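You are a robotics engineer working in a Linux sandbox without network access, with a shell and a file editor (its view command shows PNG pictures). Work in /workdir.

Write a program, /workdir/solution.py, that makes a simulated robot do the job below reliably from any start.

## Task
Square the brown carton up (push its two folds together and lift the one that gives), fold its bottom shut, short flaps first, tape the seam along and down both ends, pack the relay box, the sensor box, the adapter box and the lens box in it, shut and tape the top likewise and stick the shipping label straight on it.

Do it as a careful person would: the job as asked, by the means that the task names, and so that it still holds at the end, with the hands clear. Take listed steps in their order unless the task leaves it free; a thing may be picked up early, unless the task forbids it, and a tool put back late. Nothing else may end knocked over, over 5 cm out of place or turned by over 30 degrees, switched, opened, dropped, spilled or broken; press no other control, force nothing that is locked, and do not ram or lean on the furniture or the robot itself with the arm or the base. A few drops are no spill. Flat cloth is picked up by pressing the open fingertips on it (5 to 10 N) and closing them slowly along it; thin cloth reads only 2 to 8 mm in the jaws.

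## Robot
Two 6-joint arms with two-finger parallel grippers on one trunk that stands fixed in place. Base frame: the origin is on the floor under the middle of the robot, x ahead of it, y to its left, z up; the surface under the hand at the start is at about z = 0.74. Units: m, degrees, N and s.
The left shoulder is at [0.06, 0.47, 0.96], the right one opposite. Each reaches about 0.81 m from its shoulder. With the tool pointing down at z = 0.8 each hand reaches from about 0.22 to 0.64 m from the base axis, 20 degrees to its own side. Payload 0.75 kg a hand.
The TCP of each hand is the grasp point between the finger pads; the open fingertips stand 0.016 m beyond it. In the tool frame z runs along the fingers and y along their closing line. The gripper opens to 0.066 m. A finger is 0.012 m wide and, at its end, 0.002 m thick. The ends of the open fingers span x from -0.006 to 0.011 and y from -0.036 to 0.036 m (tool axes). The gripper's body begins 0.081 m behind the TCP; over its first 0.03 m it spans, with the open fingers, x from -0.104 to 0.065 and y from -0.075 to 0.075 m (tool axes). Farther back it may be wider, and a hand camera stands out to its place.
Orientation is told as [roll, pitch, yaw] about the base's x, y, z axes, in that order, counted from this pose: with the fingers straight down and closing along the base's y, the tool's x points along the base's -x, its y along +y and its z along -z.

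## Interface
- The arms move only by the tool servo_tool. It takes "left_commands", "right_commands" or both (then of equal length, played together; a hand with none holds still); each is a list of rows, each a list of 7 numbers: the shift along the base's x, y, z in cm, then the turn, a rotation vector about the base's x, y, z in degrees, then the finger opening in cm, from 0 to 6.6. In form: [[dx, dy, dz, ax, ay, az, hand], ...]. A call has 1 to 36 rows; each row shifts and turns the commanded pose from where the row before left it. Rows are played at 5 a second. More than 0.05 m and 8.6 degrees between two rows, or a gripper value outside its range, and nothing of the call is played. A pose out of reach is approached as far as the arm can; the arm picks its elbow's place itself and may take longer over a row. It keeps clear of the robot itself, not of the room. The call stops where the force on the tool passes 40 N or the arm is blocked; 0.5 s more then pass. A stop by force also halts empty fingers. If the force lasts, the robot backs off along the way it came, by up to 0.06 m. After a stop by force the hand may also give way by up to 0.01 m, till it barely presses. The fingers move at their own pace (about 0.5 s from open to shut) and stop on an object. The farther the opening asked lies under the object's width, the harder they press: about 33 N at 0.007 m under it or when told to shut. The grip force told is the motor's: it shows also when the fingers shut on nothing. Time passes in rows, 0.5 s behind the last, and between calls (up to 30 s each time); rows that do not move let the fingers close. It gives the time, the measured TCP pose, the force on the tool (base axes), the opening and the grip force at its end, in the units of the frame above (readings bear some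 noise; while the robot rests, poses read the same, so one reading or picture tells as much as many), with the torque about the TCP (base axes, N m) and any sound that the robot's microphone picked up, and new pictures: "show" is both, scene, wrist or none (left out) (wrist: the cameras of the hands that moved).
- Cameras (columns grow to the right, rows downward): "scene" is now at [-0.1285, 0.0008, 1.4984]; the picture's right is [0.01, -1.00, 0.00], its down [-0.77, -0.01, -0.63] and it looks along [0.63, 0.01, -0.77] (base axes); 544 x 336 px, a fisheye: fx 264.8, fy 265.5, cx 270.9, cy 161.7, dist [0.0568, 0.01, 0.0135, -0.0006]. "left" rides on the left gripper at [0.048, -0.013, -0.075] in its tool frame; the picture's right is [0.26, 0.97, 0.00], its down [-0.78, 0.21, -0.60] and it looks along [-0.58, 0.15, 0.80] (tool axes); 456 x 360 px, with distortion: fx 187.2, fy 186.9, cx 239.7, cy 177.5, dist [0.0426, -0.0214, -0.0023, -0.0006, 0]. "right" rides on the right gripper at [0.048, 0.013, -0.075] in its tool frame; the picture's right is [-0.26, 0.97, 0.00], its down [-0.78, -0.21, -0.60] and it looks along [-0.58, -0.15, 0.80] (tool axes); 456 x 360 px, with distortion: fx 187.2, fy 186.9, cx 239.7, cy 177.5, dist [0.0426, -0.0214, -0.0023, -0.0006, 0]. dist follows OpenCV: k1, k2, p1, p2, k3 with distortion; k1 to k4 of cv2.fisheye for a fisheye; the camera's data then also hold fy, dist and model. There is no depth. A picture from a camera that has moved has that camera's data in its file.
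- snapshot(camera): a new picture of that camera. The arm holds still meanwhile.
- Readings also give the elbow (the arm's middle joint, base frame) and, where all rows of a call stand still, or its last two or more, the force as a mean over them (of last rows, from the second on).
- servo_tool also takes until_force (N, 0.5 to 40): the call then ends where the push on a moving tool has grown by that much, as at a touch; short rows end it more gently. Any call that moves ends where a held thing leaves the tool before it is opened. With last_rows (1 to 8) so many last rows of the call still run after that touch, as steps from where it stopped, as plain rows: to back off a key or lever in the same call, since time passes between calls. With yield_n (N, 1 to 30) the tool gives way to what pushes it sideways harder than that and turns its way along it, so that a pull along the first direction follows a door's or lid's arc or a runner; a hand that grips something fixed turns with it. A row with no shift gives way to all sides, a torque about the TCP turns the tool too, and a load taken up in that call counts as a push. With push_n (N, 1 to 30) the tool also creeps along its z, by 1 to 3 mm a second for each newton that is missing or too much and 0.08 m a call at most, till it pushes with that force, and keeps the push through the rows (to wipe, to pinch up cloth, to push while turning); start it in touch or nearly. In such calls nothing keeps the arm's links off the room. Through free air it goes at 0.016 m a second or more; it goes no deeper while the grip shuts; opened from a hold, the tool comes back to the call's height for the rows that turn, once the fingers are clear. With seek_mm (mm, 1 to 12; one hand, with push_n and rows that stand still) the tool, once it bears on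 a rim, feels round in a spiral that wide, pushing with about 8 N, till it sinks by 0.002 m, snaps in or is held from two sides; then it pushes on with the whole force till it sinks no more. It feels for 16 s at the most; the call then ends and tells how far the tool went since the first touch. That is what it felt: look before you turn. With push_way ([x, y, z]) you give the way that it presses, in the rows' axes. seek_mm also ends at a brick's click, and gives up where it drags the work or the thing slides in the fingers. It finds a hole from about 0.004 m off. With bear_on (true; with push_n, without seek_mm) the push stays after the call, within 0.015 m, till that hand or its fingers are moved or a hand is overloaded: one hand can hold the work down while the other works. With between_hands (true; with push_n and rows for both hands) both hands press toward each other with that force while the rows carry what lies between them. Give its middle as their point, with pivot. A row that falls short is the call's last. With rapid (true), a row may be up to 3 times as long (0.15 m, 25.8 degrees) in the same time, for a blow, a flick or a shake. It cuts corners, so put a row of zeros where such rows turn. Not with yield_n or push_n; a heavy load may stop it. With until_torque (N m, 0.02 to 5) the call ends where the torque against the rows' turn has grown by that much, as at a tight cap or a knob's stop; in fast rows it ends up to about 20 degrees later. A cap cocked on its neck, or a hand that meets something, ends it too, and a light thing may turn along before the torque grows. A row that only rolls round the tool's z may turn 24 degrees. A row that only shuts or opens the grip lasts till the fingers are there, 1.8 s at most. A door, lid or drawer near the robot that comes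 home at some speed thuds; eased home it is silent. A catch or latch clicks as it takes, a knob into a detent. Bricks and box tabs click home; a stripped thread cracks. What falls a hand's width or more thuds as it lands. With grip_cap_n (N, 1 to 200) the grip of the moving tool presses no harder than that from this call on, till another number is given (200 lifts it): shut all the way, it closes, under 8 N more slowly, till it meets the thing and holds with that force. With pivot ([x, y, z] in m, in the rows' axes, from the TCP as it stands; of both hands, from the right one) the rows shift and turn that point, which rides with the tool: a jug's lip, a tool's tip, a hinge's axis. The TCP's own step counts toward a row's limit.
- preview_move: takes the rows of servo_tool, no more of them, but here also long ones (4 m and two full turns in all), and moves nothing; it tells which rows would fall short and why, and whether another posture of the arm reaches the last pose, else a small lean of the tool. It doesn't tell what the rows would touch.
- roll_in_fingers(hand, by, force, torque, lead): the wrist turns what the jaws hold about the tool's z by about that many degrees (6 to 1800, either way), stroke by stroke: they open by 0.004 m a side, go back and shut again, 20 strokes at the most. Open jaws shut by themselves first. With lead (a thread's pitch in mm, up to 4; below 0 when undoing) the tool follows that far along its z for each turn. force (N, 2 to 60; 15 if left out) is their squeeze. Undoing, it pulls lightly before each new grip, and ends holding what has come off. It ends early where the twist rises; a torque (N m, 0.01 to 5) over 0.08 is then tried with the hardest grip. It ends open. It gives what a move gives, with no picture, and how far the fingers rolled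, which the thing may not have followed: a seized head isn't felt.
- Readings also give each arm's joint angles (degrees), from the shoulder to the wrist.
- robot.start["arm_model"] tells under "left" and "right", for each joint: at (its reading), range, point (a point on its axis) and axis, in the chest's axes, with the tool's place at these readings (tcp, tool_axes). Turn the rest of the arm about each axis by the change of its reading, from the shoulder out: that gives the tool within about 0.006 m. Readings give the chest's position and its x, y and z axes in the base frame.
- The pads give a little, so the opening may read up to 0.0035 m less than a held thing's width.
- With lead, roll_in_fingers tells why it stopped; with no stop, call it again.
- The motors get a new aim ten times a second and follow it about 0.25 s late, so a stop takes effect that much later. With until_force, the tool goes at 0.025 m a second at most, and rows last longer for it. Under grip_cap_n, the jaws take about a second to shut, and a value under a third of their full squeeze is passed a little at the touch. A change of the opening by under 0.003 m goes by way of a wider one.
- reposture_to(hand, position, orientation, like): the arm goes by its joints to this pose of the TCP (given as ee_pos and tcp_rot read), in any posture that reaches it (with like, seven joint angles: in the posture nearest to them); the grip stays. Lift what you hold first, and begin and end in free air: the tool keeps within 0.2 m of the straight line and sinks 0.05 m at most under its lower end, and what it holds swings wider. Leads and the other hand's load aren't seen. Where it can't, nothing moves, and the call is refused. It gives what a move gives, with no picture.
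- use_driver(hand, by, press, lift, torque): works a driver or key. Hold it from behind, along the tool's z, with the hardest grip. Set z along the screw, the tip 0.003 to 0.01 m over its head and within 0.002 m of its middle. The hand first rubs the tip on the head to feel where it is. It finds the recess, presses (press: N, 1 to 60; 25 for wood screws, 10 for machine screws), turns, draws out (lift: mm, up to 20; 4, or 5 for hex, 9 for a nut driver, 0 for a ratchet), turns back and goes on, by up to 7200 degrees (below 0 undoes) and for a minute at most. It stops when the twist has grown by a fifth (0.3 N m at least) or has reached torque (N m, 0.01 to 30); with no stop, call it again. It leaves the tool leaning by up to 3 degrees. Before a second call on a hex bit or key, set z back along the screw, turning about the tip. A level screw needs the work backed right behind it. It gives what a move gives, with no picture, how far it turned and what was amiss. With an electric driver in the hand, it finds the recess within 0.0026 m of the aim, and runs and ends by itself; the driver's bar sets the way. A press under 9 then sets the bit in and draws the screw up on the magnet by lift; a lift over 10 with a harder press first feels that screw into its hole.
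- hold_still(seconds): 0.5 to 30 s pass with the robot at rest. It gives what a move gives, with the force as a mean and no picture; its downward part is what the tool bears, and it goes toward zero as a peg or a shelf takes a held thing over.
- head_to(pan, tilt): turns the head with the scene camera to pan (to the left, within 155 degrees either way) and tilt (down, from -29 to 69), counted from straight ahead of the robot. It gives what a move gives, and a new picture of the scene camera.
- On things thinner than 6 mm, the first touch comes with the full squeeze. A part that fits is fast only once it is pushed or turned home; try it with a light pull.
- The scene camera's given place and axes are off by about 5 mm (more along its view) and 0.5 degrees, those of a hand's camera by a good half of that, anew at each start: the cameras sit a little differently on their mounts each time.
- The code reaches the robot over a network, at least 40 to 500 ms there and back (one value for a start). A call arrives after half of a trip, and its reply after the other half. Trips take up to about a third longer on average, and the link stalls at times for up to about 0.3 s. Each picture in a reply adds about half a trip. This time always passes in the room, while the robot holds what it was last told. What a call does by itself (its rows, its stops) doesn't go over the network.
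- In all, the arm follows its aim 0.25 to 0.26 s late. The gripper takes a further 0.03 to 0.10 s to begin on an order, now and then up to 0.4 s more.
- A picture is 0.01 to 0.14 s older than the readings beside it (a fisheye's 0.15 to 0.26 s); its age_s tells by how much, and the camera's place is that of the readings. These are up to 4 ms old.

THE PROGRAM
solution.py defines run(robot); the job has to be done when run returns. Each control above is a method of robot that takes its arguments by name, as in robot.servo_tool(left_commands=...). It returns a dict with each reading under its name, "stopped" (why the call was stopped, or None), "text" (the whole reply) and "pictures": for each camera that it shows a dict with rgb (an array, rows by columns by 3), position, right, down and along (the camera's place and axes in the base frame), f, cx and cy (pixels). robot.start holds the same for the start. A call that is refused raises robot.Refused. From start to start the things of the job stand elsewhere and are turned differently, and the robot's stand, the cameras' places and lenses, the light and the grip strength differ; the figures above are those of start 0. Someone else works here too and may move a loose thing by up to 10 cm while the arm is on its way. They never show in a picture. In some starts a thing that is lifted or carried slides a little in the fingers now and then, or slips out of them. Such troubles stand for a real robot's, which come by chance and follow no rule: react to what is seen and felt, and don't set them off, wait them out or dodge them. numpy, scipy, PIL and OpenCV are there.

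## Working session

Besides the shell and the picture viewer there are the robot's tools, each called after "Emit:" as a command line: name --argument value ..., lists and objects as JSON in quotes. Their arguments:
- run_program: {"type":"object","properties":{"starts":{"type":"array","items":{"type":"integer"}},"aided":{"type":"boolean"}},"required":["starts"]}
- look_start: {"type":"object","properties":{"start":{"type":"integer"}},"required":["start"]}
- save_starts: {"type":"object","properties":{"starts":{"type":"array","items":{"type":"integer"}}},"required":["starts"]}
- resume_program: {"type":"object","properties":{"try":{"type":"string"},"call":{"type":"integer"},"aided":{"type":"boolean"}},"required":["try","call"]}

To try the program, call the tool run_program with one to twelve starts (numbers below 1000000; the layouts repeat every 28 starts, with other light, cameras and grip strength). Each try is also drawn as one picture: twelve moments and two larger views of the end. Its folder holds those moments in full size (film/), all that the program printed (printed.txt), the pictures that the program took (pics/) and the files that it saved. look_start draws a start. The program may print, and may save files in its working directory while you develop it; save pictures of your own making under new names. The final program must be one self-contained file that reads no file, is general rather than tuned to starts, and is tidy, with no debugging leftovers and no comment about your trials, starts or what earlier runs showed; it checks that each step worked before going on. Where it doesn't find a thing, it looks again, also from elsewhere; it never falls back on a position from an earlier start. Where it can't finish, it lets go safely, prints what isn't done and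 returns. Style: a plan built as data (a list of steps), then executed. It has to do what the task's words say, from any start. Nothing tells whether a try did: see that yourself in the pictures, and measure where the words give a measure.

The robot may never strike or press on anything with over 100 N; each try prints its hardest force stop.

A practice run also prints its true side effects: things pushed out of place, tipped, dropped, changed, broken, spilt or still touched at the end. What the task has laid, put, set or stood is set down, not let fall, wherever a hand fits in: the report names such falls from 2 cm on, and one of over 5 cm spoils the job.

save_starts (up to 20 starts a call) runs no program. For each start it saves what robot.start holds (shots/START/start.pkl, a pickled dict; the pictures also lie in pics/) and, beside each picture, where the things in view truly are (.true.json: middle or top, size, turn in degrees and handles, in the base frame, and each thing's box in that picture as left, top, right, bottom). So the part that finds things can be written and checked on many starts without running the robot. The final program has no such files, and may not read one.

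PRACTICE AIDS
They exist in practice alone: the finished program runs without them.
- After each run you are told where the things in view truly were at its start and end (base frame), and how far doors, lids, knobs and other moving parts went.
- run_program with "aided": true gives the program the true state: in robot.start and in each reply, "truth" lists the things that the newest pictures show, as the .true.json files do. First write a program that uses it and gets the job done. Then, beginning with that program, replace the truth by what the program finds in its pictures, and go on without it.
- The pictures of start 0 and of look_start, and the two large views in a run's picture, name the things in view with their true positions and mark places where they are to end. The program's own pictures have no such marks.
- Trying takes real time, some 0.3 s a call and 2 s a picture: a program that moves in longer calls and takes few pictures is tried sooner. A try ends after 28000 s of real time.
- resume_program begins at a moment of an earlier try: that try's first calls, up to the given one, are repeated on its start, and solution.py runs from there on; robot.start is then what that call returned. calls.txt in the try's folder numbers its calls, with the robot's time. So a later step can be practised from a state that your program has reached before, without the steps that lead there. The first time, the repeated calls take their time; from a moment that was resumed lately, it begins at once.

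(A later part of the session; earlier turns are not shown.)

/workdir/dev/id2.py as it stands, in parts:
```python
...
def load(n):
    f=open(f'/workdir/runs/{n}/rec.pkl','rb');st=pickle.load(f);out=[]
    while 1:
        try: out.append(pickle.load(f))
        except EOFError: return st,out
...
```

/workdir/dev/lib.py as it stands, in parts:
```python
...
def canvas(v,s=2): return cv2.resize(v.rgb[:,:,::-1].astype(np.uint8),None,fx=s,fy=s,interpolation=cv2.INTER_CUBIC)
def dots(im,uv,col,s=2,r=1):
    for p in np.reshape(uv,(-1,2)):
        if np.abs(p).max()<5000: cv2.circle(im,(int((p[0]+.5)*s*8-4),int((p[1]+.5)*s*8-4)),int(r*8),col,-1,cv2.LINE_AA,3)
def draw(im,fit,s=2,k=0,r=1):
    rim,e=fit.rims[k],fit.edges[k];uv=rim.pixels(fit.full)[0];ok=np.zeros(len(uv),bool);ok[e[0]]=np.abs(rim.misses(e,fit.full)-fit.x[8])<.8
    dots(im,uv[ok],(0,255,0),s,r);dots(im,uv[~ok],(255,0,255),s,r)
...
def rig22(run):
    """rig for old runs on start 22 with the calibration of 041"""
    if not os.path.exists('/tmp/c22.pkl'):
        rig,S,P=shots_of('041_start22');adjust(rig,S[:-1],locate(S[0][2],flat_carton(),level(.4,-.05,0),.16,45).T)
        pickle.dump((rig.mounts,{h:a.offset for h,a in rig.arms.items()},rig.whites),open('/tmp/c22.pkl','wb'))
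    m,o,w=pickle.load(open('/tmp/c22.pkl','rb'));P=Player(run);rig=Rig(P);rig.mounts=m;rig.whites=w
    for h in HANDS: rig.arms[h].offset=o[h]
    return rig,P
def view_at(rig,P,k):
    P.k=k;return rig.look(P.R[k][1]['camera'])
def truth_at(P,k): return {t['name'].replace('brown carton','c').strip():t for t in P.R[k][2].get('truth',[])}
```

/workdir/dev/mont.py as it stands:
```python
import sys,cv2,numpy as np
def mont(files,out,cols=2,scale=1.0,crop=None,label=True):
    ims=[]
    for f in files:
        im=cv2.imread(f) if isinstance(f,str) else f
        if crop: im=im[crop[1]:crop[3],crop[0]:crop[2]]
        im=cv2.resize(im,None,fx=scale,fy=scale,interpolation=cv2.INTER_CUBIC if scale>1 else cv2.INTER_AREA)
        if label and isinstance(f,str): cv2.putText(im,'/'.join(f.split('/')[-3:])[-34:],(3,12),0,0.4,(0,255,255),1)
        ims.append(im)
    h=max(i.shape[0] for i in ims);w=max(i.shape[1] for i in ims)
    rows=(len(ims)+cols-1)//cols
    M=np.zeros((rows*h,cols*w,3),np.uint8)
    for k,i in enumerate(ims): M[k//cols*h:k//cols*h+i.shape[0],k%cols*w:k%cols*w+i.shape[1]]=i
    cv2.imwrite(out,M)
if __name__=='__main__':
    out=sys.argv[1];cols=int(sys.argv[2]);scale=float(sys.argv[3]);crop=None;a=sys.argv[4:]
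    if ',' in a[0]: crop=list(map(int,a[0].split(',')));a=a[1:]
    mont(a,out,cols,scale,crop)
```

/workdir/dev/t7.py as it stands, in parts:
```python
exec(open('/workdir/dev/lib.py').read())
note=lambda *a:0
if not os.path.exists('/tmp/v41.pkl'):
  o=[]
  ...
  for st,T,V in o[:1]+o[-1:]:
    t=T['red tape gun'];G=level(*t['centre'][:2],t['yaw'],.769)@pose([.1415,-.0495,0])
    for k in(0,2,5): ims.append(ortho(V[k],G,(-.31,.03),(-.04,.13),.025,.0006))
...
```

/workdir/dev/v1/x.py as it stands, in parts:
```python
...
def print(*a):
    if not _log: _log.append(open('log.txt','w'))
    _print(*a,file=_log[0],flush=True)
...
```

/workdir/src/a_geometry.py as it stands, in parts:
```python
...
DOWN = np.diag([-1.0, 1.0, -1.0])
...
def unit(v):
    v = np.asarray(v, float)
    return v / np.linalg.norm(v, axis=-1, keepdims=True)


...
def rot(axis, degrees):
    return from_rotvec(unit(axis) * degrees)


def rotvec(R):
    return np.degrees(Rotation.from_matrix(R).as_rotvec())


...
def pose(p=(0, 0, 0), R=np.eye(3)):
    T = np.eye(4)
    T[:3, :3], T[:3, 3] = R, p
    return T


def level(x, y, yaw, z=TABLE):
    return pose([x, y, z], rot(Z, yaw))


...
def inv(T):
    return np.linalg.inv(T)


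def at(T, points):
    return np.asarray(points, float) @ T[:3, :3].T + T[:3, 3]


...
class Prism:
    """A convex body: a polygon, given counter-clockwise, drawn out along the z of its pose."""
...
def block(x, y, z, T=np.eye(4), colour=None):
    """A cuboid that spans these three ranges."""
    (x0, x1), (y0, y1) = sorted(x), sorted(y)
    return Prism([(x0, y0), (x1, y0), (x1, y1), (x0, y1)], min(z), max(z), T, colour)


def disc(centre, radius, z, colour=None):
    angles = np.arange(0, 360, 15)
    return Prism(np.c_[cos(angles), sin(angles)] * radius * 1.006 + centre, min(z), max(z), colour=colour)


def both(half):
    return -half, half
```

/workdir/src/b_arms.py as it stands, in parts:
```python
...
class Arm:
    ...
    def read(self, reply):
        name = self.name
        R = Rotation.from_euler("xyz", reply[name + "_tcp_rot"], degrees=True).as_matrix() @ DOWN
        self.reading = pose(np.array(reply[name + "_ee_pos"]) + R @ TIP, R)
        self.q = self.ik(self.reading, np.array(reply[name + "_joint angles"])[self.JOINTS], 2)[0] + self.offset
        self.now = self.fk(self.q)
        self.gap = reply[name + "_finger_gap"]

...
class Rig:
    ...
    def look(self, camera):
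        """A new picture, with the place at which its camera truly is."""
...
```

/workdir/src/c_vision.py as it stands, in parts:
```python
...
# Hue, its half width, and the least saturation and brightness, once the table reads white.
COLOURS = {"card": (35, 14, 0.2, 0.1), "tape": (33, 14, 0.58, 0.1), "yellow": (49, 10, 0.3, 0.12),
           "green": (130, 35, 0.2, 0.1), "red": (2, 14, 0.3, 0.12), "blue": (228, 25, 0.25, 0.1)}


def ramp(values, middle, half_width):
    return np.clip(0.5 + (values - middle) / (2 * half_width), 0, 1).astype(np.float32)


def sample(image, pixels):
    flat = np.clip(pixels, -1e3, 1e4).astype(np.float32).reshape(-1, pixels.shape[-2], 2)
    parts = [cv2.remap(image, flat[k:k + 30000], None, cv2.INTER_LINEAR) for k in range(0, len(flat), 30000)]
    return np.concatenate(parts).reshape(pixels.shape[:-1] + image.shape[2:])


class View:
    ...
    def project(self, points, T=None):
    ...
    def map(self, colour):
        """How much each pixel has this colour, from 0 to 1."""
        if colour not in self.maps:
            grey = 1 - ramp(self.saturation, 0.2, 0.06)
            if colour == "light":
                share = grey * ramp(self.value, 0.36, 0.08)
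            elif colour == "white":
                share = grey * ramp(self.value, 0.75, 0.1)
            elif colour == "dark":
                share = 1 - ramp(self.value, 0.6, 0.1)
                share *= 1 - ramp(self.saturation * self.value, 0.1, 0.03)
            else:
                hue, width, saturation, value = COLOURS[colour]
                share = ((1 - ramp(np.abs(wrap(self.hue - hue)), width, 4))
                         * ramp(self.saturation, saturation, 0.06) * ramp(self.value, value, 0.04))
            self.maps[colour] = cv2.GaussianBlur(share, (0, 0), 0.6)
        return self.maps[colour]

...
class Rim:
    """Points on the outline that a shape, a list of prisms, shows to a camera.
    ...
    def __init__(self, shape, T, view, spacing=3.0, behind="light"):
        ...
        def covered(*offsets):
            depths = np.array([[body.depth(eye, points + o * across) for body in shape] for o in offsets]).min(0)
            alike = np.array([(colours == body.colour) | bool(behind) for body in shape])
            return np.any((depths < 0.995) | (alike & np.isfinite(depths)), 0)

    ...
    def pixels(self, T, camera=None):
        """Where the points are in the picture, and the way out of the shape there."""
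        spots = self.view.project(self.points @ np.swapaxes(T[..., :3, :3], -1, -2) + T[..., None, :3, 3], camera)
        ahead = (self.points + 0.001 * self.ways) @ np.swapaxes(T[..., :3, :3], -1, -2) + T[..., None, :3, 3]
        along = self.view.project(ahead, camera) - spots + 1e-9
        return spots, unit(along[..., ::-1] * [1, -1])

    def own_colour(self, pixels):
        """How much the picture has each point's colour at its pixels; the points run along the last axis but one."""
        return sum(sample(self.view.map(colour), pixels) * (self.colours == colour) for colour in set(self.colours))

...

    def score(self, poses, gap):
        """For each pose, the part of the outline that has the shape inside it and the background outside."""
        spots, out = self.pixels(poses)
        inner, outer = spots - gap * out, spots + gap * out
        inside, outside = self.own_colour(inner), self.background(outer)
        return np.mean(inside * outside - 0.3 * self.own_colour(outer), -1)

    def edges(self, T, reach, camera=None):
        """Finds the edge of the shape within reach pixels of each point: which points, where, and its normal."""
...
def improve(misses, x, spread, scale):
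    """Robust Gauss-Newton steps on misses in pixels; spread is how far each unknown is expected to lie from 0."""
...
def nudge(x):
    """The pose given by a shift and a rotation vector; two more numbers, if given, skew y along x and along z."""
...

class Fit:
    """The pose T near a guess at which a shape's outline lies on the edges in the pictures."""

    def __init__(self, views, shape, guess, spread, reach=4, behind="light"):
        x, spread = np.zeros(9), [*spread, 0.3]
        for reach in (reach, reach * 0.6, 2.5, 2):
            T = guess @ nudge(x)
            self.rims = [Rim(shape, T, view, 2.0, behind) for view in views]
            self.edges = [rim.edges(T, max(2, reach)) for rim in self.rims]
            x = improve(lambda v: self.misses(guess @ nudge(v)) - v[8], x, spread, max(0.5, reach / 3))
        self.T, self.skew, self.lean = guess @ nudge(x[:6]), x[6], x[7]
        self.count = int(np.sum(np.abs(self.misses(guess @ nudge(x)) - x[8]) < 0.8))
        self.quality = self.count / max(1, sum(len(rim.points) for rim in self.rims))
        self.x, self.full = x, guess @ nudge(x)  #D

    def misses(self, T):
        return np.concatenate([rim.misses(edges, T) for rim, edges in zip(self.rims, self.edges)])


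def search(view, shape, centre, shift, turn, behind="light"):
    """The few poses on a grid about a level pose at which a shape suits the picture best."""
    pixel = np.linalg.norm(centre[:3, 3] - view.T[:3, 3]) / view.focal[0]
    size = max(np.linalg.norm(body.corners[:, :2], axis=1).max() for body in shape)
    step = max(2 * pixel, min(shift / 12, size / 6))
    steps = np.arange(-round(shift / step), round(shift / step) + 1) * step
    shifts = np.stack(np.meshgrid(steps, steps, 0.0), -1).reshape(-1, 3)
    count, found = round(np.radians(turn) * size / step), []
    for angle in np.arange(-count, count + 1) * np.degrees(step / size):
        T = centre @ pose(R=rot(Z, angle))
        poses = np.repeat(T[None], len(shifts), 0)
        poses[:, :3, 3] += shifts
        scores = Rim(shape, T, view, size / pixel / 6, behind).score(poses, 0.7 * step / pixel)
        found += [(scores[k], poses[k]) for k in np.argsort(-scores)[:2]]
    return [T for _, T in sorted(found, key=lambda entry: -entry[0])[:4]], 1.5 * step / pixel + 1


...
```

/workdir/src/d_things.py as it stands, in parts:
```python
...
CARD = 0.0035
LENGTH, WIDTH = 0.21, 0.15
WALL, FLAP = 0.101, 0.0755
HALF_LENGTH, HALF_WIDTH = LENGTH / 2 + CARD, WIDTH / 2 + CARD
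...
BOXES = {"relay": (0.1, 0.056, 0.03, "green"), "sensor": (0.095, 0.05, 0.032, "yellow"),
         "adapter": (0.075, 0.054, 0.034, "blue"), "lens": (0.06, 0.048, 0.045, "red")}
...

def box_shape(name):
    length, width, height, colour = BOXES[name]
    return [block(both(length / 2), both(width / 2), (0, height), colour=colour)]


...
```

View /workdir/view/a.png

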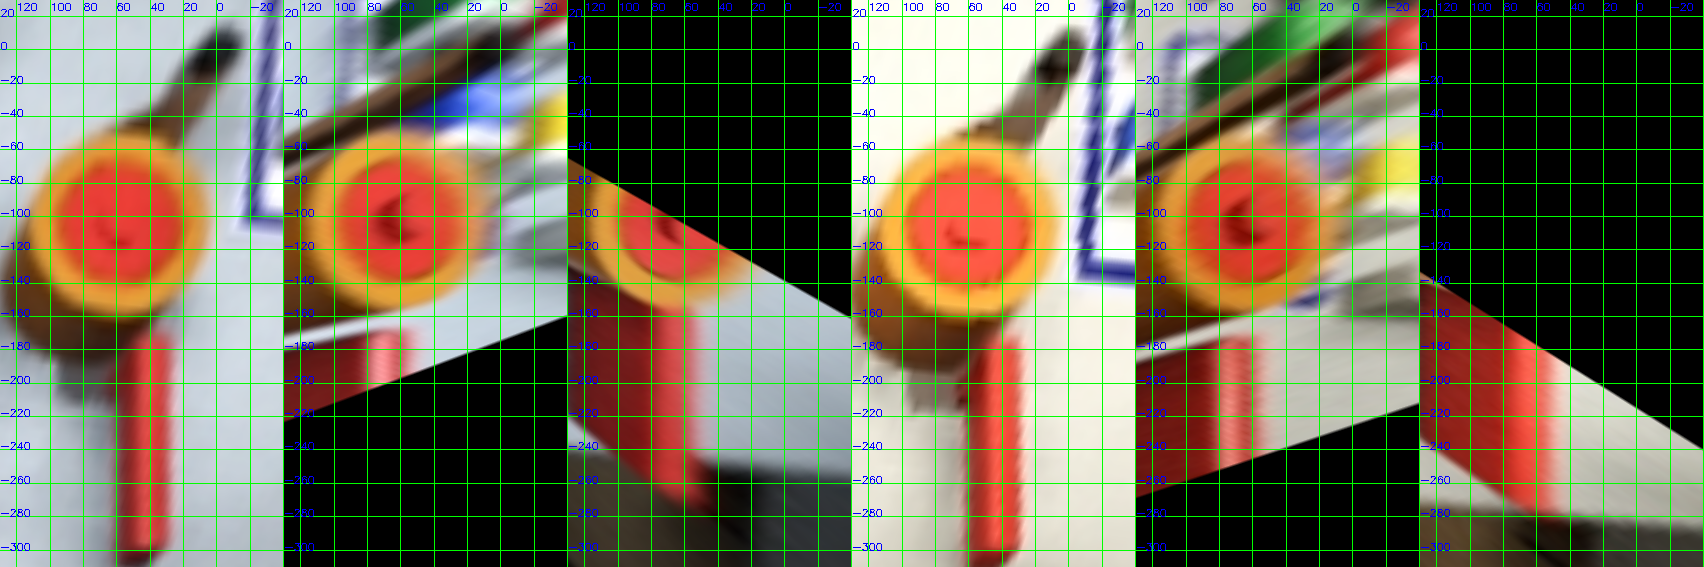

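```bash
cd /workdir; cat > dev/t8.py <<'E'
exec(open('/workdir/dev/lib.py').read())
o=pickle.load(open('/tmp/v41.pkl','rb'))
def true_gun(t,hint):
    c,h=np.array(t['centre']),np.array(t['handles'][0]);d=unit(c-h);z=unit(hint-d*(hint@d));x=rot(z,-11.06)@d;R=np.column_stack([x,np.cross(z,x),z]);return pose(c+R@[.1415,-.0495,0],R)
obs=[]
for st,T,V in o:
    t=T['red tape gun'];G=level(*t['centre'][:2],t['yaw'],.769)@pose([.1415,-.0495,0]);obs.append((G,V,0))
rig,P=rig22('040')
for k in(69,106,245,286):
    v=view_at(rig,P,k);obs.append((true_gun(truth_at(P,k)['red tape gun'],-rig.right.now[:3,1]*0+np.cross(np.array(truth_at(P,k)['red tape gun']['centre'])-truth_at(P,k)['red tape gun']['handles'][0],-rig.right.now[:3,1])),[v],1))
# roll cx cy r z0 z1, hub r z, handle x0 x1 y0 y1 z0 z1
p=np.array([-.105,.058,.053,-.024,.024,.037,.025,-.295,-.172,.019,.043,-.017,.017])
def shape(p): return [disc(p[:2],p[2],p[3:5],'card'),disc(p[:2],p[5],(0,p[6]),'red'),block(p[7:9],p[9:11],p[11:13],colour='red')]
def remap(pts,col,p0,p):
    out=pts.copy();hub=(col=='red')&(pts[:,0]>-.16);han=(col=='red')&~hub;roll=col=='card';I=lambda v,a,b:b[0]+(v-a[0])*(b[1]-b[0])/(a[1]-a[0])
    out[roll,:2]=p[:2]+(pts[roll,:2]-p0[:2])*p[2]/p0[2];out[roll,2]=I(pts[roll,2],p0[3:5],p[3:5])
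    out[hub,:2]=p[:2]+(pts[hub,:2]-p0[:2])*p[5]/p0[5];out[hub,2]+=p[6]-p0[6]
    for j in range(3): out[han,j]=I(pts[han,j],p0[7+2*j:9+2*j],p[7+2*j:9+2*j])
    return out
n=len(obs);x=np.zeros(13+6*n);sp=np.r_[[.005]*13,np.concatenate([[.0015,.0015,0,0,0,.3] if k==0 else [.002,.002,.002,1,1,1] for G,V,k in obs])];pb=p.copy()
for reach in(8,6,4,3,2,2,2):
    p0=pb+x[:13];R=[]
    for i,(G,V,k) in enumerate(obs):
        T=G@nudge(x[13+6*i:19+6*i])
        for v in V:
            for beh in('light',None):
                r=Rim(shape(p0),T,v,3,beh)
                if beh is None: m=(r.colours=='red')&(r.points[:,0]>-.16);r.points,r.ways,r.colours=r.points[m],r.ways[m],r.colours[m]
                if len(r.points)<3: continue
                e=r.edges(T,max(2,reach*(2 if k else .5)));R.append((i,G,v,r,e))
    def mis(x): return np.concatenate([np.sum((e[1]-v.project(at(G@nudge(x[13+6*i:19+6*i]),remap(r.points[e[0]],r.colours[e[0]],p0,pb+x[:13]))))*e[2],1) for i,G,v,r,e in R if e[0].any()])
    x=improve(mis,x,sp,max(.5,reach/4));print((1000*(pb+x[:13])).round(1),np.median(np.abs(mis(x))).round(2))
print((x[13:].reshape(-1,6)*[1e3,1e3,1e3,1,1,1]).round(1))
ims={}
for i,G,v,r,e in R:
    if i>=7:
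        im=ims.setdefault(i,canvas(v,1));uv=r.pixels(G@nudge(x[13+6*i:19+6*i]))[0];dots(im,uv[e[0]],(0,255,0),1);dots(im,uv[~e[0]],(255,0,255),1)
mont(list(ims.values()),'view/a.png',4)
E
python3 dev/t8.py
```

```text
[-106.2   58.3   53.4  -27.6   24.7   36.5   25.6 -294.3 -167.9   20.6   42.5  -14.6   14.9] 0.48
[-106.9   58.2   53.7  -28.    24.7   36.4   25.9 -294.4 -166.8   21.5   42.3  -14.6   15.2] 0.48
[-107.    58.1   53.9  -28.1   24.6   36.6   25.9 -294.3 -166.6   21.8   42.3  -14.6   15.3] 0.43
[-106.8   58.1   53.9  -28.3   24.4   36.7   25.8 -294.1 -166.4   21.9   42.3  -14.6   15.3] 0.41
[-106.6   58.    54.   -28.4   24.2   36.8   25.8 -293.9 -166.3   21.9   42.2  -14.5   15.3] 0.41
[-106.5   58.1   54.   -28.4   24.2   36.9   25.8 -293.8 -166.2   21.9   42.3  -14.5   15.3] 0.4
[-106.4   58.3   54.   -28.4   24.2   37.    25.7 -293.7 -166.1   22.    42.4  -14.5   15.3] 0.4
[[ 4.1  1.6  0.   0.   0.   0.1]
 [ 5.3  2.5  0.   0.   0.   0. ]
 [ 2.2 -0.6  0.   0.   0.   0. ]
 [-3.1 -0.7  0.   0.   0.  -0.2]
 [-0.7 -3.5  0.   0.   0.  -0.2]
 [ 0.6  1.3  0.   0.   0.  -0.2]
 [-0.1  1.4  0.   0.   0.   0. ]
 [ 0.  -2.   0.7  0.2  0.   0.4]
 [-3.8 -1.1  0.9 -0.9  1.6  0.9]
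 [-3.6  0.9 -1.7 -0.2 -0.9  1.1]
 [-6.4 -0.8 -1.2 -0.3 -0.1  0.9]]
```

View /workdir/view/a.png

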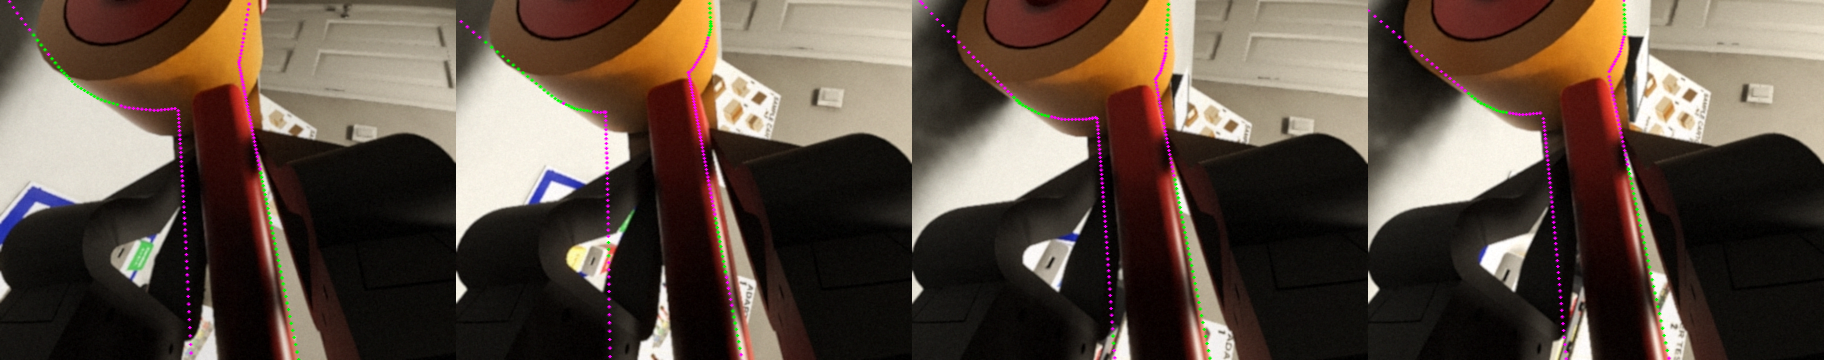

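```bash
cd /workdir; cat > dev/t9.py <<'E'
exec(open('/workdir/dev/t8.py').read().split('# roll cx')[0])
ims=[]
for G,V,k in obs[7:]:
    v=V[0];im=canvas(v,1);print((at(inv(G),v.T[:3,3])*1000).round(1))
    for b,c in((disc((-.1064,.058),.054,(-.026,.0242)),(0,255,0)),(disc((-.1064,.058),.037,(.024,.0257)),(255,0,0)),(block((-.294,-.166),(.022,.0424),(-.0145,.015)),(0,255,255))):
        for a,e in b.edges:
            if abs(a[2]-e[2])<1e-6: dots(im,v.project(at(G,np.linspace(a,e,int(np.linalg.norm(a-e)/.002)+2))),c,1,.7)
    ims.append(im)
mont(ims,'view/a.png',4)
E
python3 dev/t9.py
```

```text
[-234.9   33.9   61.6]
[-231.1   17.1   57.7]
[-236.    26.8   60.7]
[-234.9   19.9   58.6]
```

View /workdir/view/a.png

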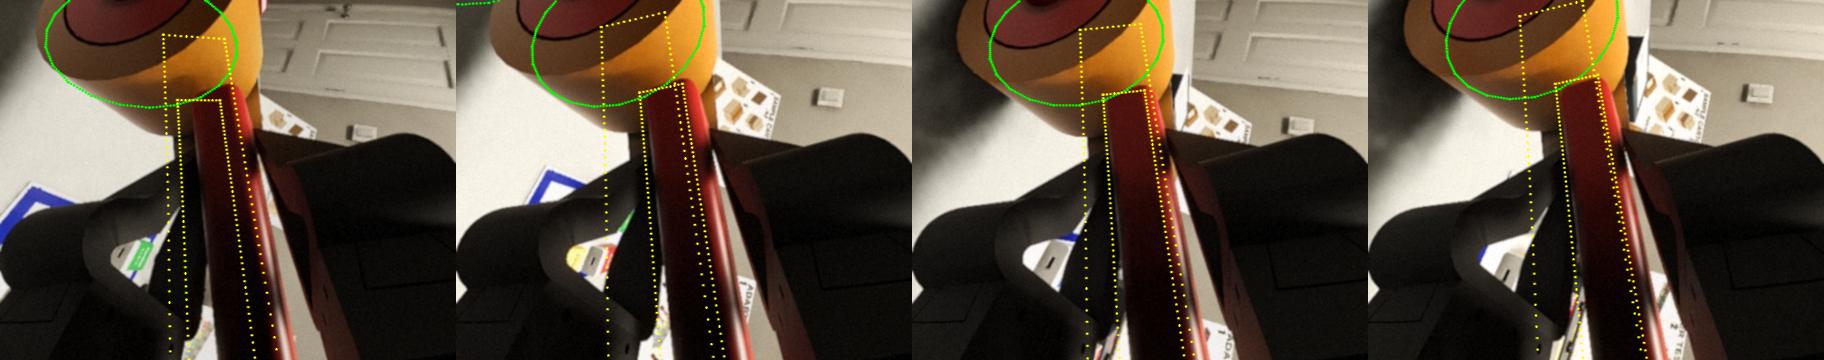

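```bash
cd /workdir; python3 - <<'E'
s=open('dev/lib.py').read()
s=s.replace("    P.k=k;return rig.look(P.R[k][1]['camera'])","    for j in range(max(1,k-6),k): rig.readings.update(P.R[j][2])\n    P.k=k;return rig.look(P.R[k][1]['camera'])")
open('dev/lib.py','w').write(s)
s=open('dev/t8.py').read().replace("(0,p[6]),'red')","(p[6]-.001,p[6]),'red')").replace("p=np.array([-.105,.058,.053,-.024,.024,.037,.025,-.295,-.172,.019,.043,-.017,.017])","p=np.array([-.1065,.058,.054,-.025,.024,.037,.0255,-.294,-.167,.022,.0424,-.0145,.015])")
open('dev/t8.py','w').write(s)
E
python3 dev/t9.py; cp view/a.png view/b.png; python3 dev/t8.py; python3 dev/mont.py view/a.png 1 1 view/b.png view/a.png
```

```text
[-219.5   18.5   75.1]
[-220.1   18.2   74.1]
[-221.7   18.5   76.5]
[-221.9   19.2   77.1]
[-105.4   59.8   53.5  -27.2   25.1   36.4   25.6 -292.4 -164.9   22.8   43.5  -14.7   15.2] 0.49
[-105.2   60.1   53.4  -27.6   25.2   36.3   25.8 -292.4 -164.5   23.1   43.7  -14.7   15.2] 0.48
[-105.1   60.2   53.5  -27.7   25.1   36.3   25.9 -292.3 -164.4   23.2   43.7  -14.6   15.2] 0.43
[-105.1   60.1   53.5  -27.8   24.9   36.2   25.9 -292.2 -164.3   23.1   43.7  -14.6   15.2] 0.42
[-105.1   60.1   53.5  -27.9   24.9   36.2   25.9 -292.2 -164.3   23.    43.6  -14.6   15.1] 0.41
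[-105.2   60.1   53.4  -28.    24.8   36.2   25.9 -292.3 -164.3   23.    43.6  -14.6   15.1] 0.41
[-105.2   60.1   53.4  -28.    24.9   36.2   25.9 -292.3 -164.2   23.    43.5  -14.6   15.1] 0.41
[[ 2.2  0.3  0.   0.   0.   0.1]
 [ 3.7  2.   0.   0.   0.   0.2]
 [ 0.6 -1.9  0.   0.   0.   0. ]
 [-4.4 -1.1  0.   0.   0.   0. ]
 [-2.8 -5.6  0.   0.   0.  -0.3]
 [-0.6  0.4  0.   0.   0.  -0.2]
 [-1.5  0.6  0.   0.   0.   0.1]
 [ 0.9  2.3 -0.  -0.  -0.4  0.7]
 [ 1.9  3.2 -0.   0.1 -0.4  1. ]
 [ 1.9  3.  -2.3 -0.3  0.   0.8]
 [ 1.2  1.7 -0.8  0.1 -0.3  0.5]]
```

View /workdir/view/a.png

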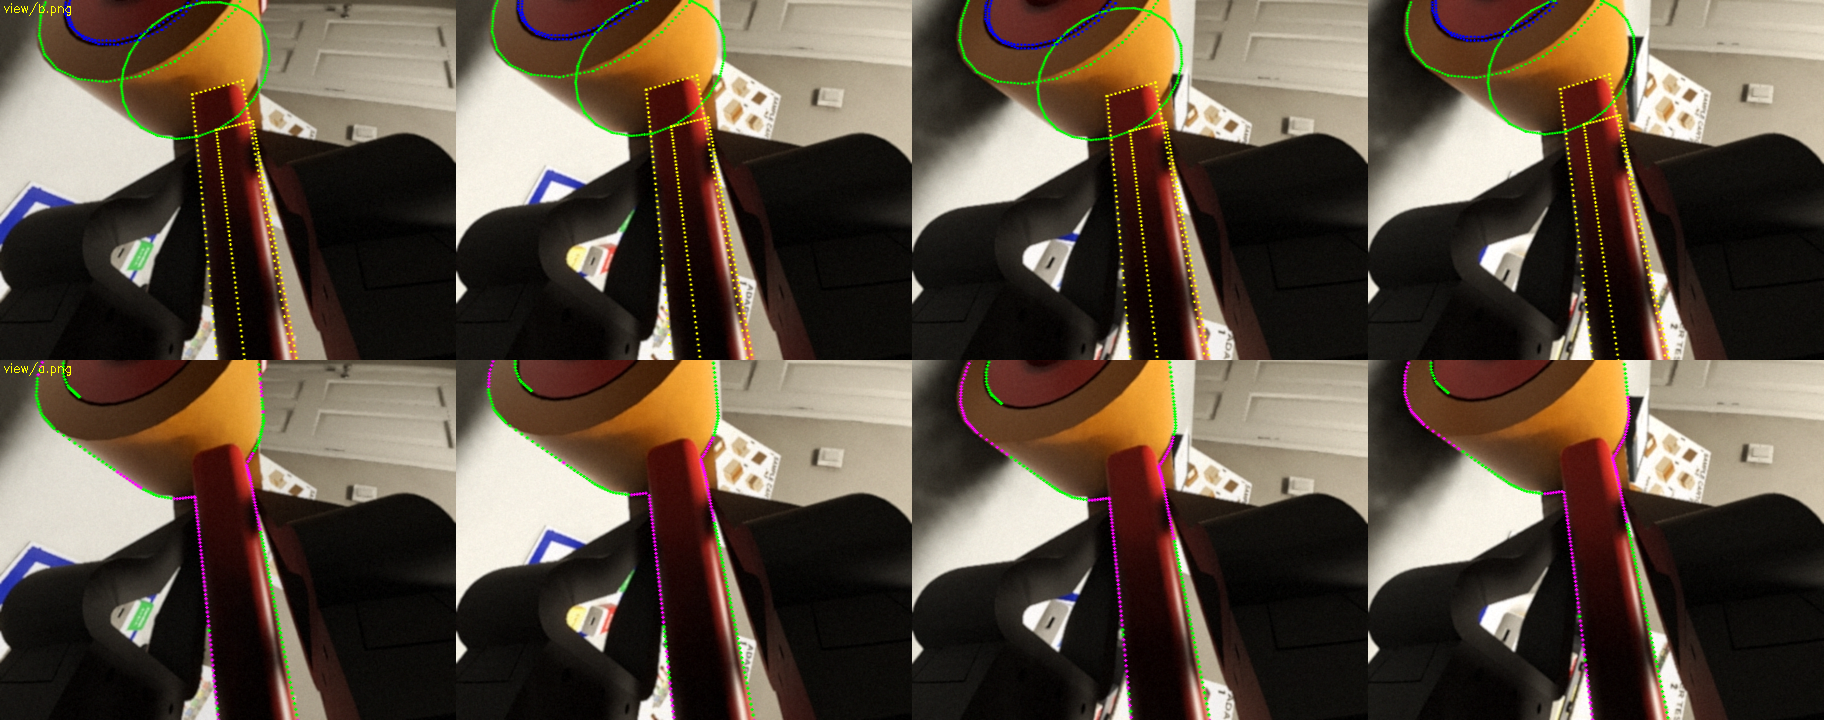

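```bash
cd /workdir; python3 - <<'E'
s=open('src/c_vision.py').read()
s=s.replace("depths < 0.995","depths < 0.97")
a=s.index('class Fit:');b=s.index('def search(')
s=s[:a]+'''class Fit:
    """The pose T near a guess at which a shape's outline lies on the edges in the pictures.

    Its quality is the part of the outline, as far as nothing dark hides it, that does so.
    """

    def __init__(self, views, shape, guess, spread, reach=4, behind="light", pivot=np.zeros(3)):
        def moved(x):
            return guess @ pose(pivot) @ nudge(x) @ pose(-pivot)

        x, spread = np.zeros(9), [*spread, 0.3]
        for reach in [reach * 0.6 ** k for k in range(8) if reach * 0.6 ** k > 3] + [3, 2.5, 2]:
            self.rims = [Rim(shape, moved(x), view, 2.0, behind) for view in views]
            self.edges = [rim.edges(moved(x), reach) for rim in self.rims]
            x = improve(lambda v: self.misses(moved(v)) - v[8], x, spread, max(0.5, reach / 3))
        self.T, self.skew, self.lean = moved(x[:6]), x[6], x[7]
        self.count = int(np.sum(np.abs(self.misses(moved(x)) - x[8]) < 0.9))
        shown = sum(np.sum(found | rim.shown(moved(x))) for rim, (found, _, _) in zip(self.rims, self.edges))
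        self.quality = self.count / max(shown, 0.4 * sum(len(rim.points) for rim in self.rims), 1)
        self.x, self.full = x, moved(x)  #D

    def misses(self, T):
        return np.concatenate([rim.misses(edges, T) for rim, edges in zip(self.rims, self.edges)])


'''+s[b:]
s=s.replace('''    def score(self, poses, gap):''','''    def shown(self, T):
        """Which points have no black thing, such as an arm, on or beside them."""
        spots, out = self.pixels(T)
        return sample(self.view.map("bright"), spots + np.array([-2, 2])[:, None, None] * out).min(0) > 0.5

    def score(self, poses, gap):''')
s=s.replace('''            elif colour == "dark":''','''            elif colour == "bright":
                share = np.maximum(ramp(self.value, 0.36, 0.08), ramp(self.saturation * self.value, 0.08, 0.03))
            elif colour == "dark":''')
s=s.replace('''        spots = self.view.project(self.points @ np''','''        spots = self.view.project(self.points @ np''')
s=s.replace('''COLOURS = {"card": (35, 14, 0.2, 0.1), "tape": (33, 14, 0.58, 0.1), "yellow": (49, 10, 0.3, 0.12),
           "green"''','''COLOURS = {"card": (35, 14, 0.2, 0.1), "roll": (33, 14, 0.36, 0.1), "tape": (33, 14, 0.58, 0.1),
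           "yellow": (49, 10, 0.3, 0.12), "green"''').replace('"red": (2, 14, 0.3, 0.12), "blue": (228, 25, 0.25, 0.1)}','"red": (2, 14, 0.3, 0.12),\n           "blue": (228, 25, 0.25, 0.1)}')
s=s.replace('''    flat = np.clip(pixels, -1e3, 1e4).astype(np.float32).reshape(-1, pixels.shape[-2], 2)
''','''    if not pixels.size:
        return np.zeros(pixels.shape[:-1] + image.shape[2:])
    flat = np.clip(pixels, -1e3, 1e4).astype(np.float32).reshape(-1, pixels.shape[-2], 2)
''')
s=s.replace('''        return sum(sample(self.view.map(colour), pixels) * (self.colours == colour) for colour in set(self.colours))''','''        shares = [sample(self.view.map(colour), pixels) * (self.colours == colour) for colour in set(self.colours)]
        return sum(shares, np.zeros(pixels.shape[:-1]))''')
open('src/c_vision.py','w').write(s)
s=open('src/d_things.py').read()
a=s.index('def box_shape')
s=s[:a]+'''def carton_shape(T, lower, upper):
    """The squared carton with its middle at T, its tube along T's z and its seams along T's y.

    The flaps at its lower and upper end are given as (long, short): 0 is straight out, 90 is shut.
    """
    parts = []
    for turn in (0, 90, 180, 270):
        short = turn in (90, 270)
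        out, along = (LENGTH / 2, WIDTH / 2) if short else (WIDTH / 2, LENGTH / 2)
        half = WALL / 2 - CARD * short
        face = T @ pose(R=rot(Z, turn)) @ pose([out + CARD / 2, 0, 0])
        parts.append(block(both(CARD / 2), both(along + CARD / 2), both(half), face, "card"))
        for end, angles in ((pose(R=rot(X, 180)), lower), (pose(), upper)):
            hinge = face @ end @ pose([0, 0, half], rot(Y, -angles[short]))
            parts.append(block(both(CARD / 2), both(along - CARD), (0, FLAP), hinge, "card"))
    return parts


# The carton in its stages, each about the point of the table under its middle, with y along the seams.
STRAIGHT, SHUT = (0, 0), (90, 90)
ON_SIDE = pose([0, 0, HALF_WIDTH], rot(Y, 90))
ON_FLAPS = pose([0, 0, WALL / 2 + FLAP])
UPRIGHT = pose([0, 0, WALL / 2 + CARD / 2])


def box_shape(name):
    length, width, height, colour = BOXES[name]
    return [block(both(length / 2), both(width / 2), (0, height), colour=colour)]


def gun_shape():
    """The tape gun about the middle of its roller, with x from the handle to the nose and y toward the roll."""
    return [block((-0.2925, -0.165), (0.0225, 0.0435), both(0.015), colour="red"),
            disc((-0.1055, 0.06), 0.0535, (-0.027, 0.0245), colour="roll"),
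            disc((-0.1055, 0.06), 0.0365, (0.025, 0.026), colour="red"),
            Prism([(-0.06, 0.012), (0.0, -0.012), (0.012, 0.0), (-0.008, 0.028), (-0.05, 0.05)], -0.029, 0.027)]


def feeder_shape():
    """The label feeder, with x away from the label's free end."""
    return [block(both(0.059), both(0.06), (0, 0.074), colour="dark")]


'''
open('src/d_things.py','w').write(s)
E
cat > dev/t10.py <<'E'
exec(open('/workdir/dev/lib.py').read())
exec('def true_gun'+open('/workdir/dev/t8.py').read().split('def true_gun')[1].split('obs=[]')[0])
rig,P=rig22('040');rng=np.random.default_rng(1);ims=[];PIV=np.array([-.178,.033,-.013])
for k in(69,106,245,286):
    v=view_at(rig,P,k);t=truth_at(P,k)['red tape gun'];H=rig.right.now;G=true_gun(t,np.cross(np.array(t['centre'])-t['handles'][0],-H[:3,1]))
    for j in range(4):
        g=H@inv(pose(PIV+rng.uniform(-1,1,3)*[.012,0,.006],rot(Y,-51+rng.uniform(-4,4))@rot(Z,180)@DOWN));t0=time.time()
        f=Fit([v],gun_shape(),g,[.01,.0015,.006,1.5,4,1.5,0,0],30,None,PIV);K=inv(f.T)@H
        print(k,round(f.quality,2),f.count,'roller err',(at(inv(G),f.T[:3,3])*1000).round(1),'tip',(K[:3,3]*1000).round(1),'rot',rotvec(K[:3,:3]@(rot(Z,180)@DOWN).T).round(1),round(time.time()-t0,1))
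    im=canvas(v,1);draw(im,f,1);ims.append(im)
mont(ims,'view/a.png',4)
E
python3 dev/t10.py
```

```text
69 0.7 294 roller err [1.2 2.2 1.3] tip [-179.9   33.2  -12.9] rot [  0.4 -50.4   0.4] 0.2
69 0.69 293 roller err [1.2 2.2 1.3] tip [-179.9   33.2  -12.8] rot [  0.4 -50.4   0.5] 0.2
69 0.69 293 roller err [1.2 2.2 1.3] tip [-179.9   33.2  -12.8] rot [  0.4 -50.4   0.4] 0.2
69 0.69 293 roller err [1.2 2.2 1.3] tip [-179.9   33.2  -12.9] rot [  0.4 -50.4   0.5] 0.2
106 0.65 273 roller err [2.2 2.9 1.8] tip [-182.1   32.4  -13. ] rot [  0.1 -49.7   0.5] 0.2
106 0.67 283 roller err [2.2 3.  2.2] tip [-182.2   32.4  -12.9] rot [  0.1 -49.5   0.4] 0.2
106 0.65 273 roller err [2.1 2.9 1.9] tip [-182.1   32.4  -13. ] rot [  0.1 -49.6   0.5] 0.2
106 0.66 281 roller err [2.2 3.  2.1] tip [-182.2   32.4  -12.9] rot [  0.  -49.6   0.5] 0.2
245 0.71 300 roller err [ 1.2  3.1 -1.3] tip [-180.    32.3  -10.7] rot [ -0.1 -52.5   0.4] 0.2
245 0.71 304 roller err [ 1.1  3.1 -1.5] tip [-179.9   32.3  -10.8] rot [ -0.2 -52.6   0.4] 0.2
245 0.71 301 roller err [ 1.1  3.1 -1.4] tip [-179.9   32.3  -10.7] rot [ -0.1 -52.6   0.4] 0.2
245 0.71 304 roller err [ 1.1  3.1 -1.3] tip [-179.9   32.3  -10.7] rot [ -0.1 -52.6   0.4] 0.2
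286 0.72 300 roller err [ 0.5  1.7 -0.9] tip [-182.7   32.7  -11.4] rot [ -0.4 -50.2   0.1] 0.2
286 0.72 300 roller err [ 0.4  1.8 -1.2] tip [-182.7   32.7  -11.5] rot [ -0.5 -50.3   0.1] 0.2
286 0.72 300 roller err [ 0.4  1.7 -1.3] tip [-182.6   32.7  -11.5] rot [ -0.5 -50.3   0.1] 0.2
286 0.73 301 roller err [ 0.4  1.7 -1. ] tip [-182.7   32.7  -11.4] rot [ -0.4 -50.2   0.1] 0.2
```

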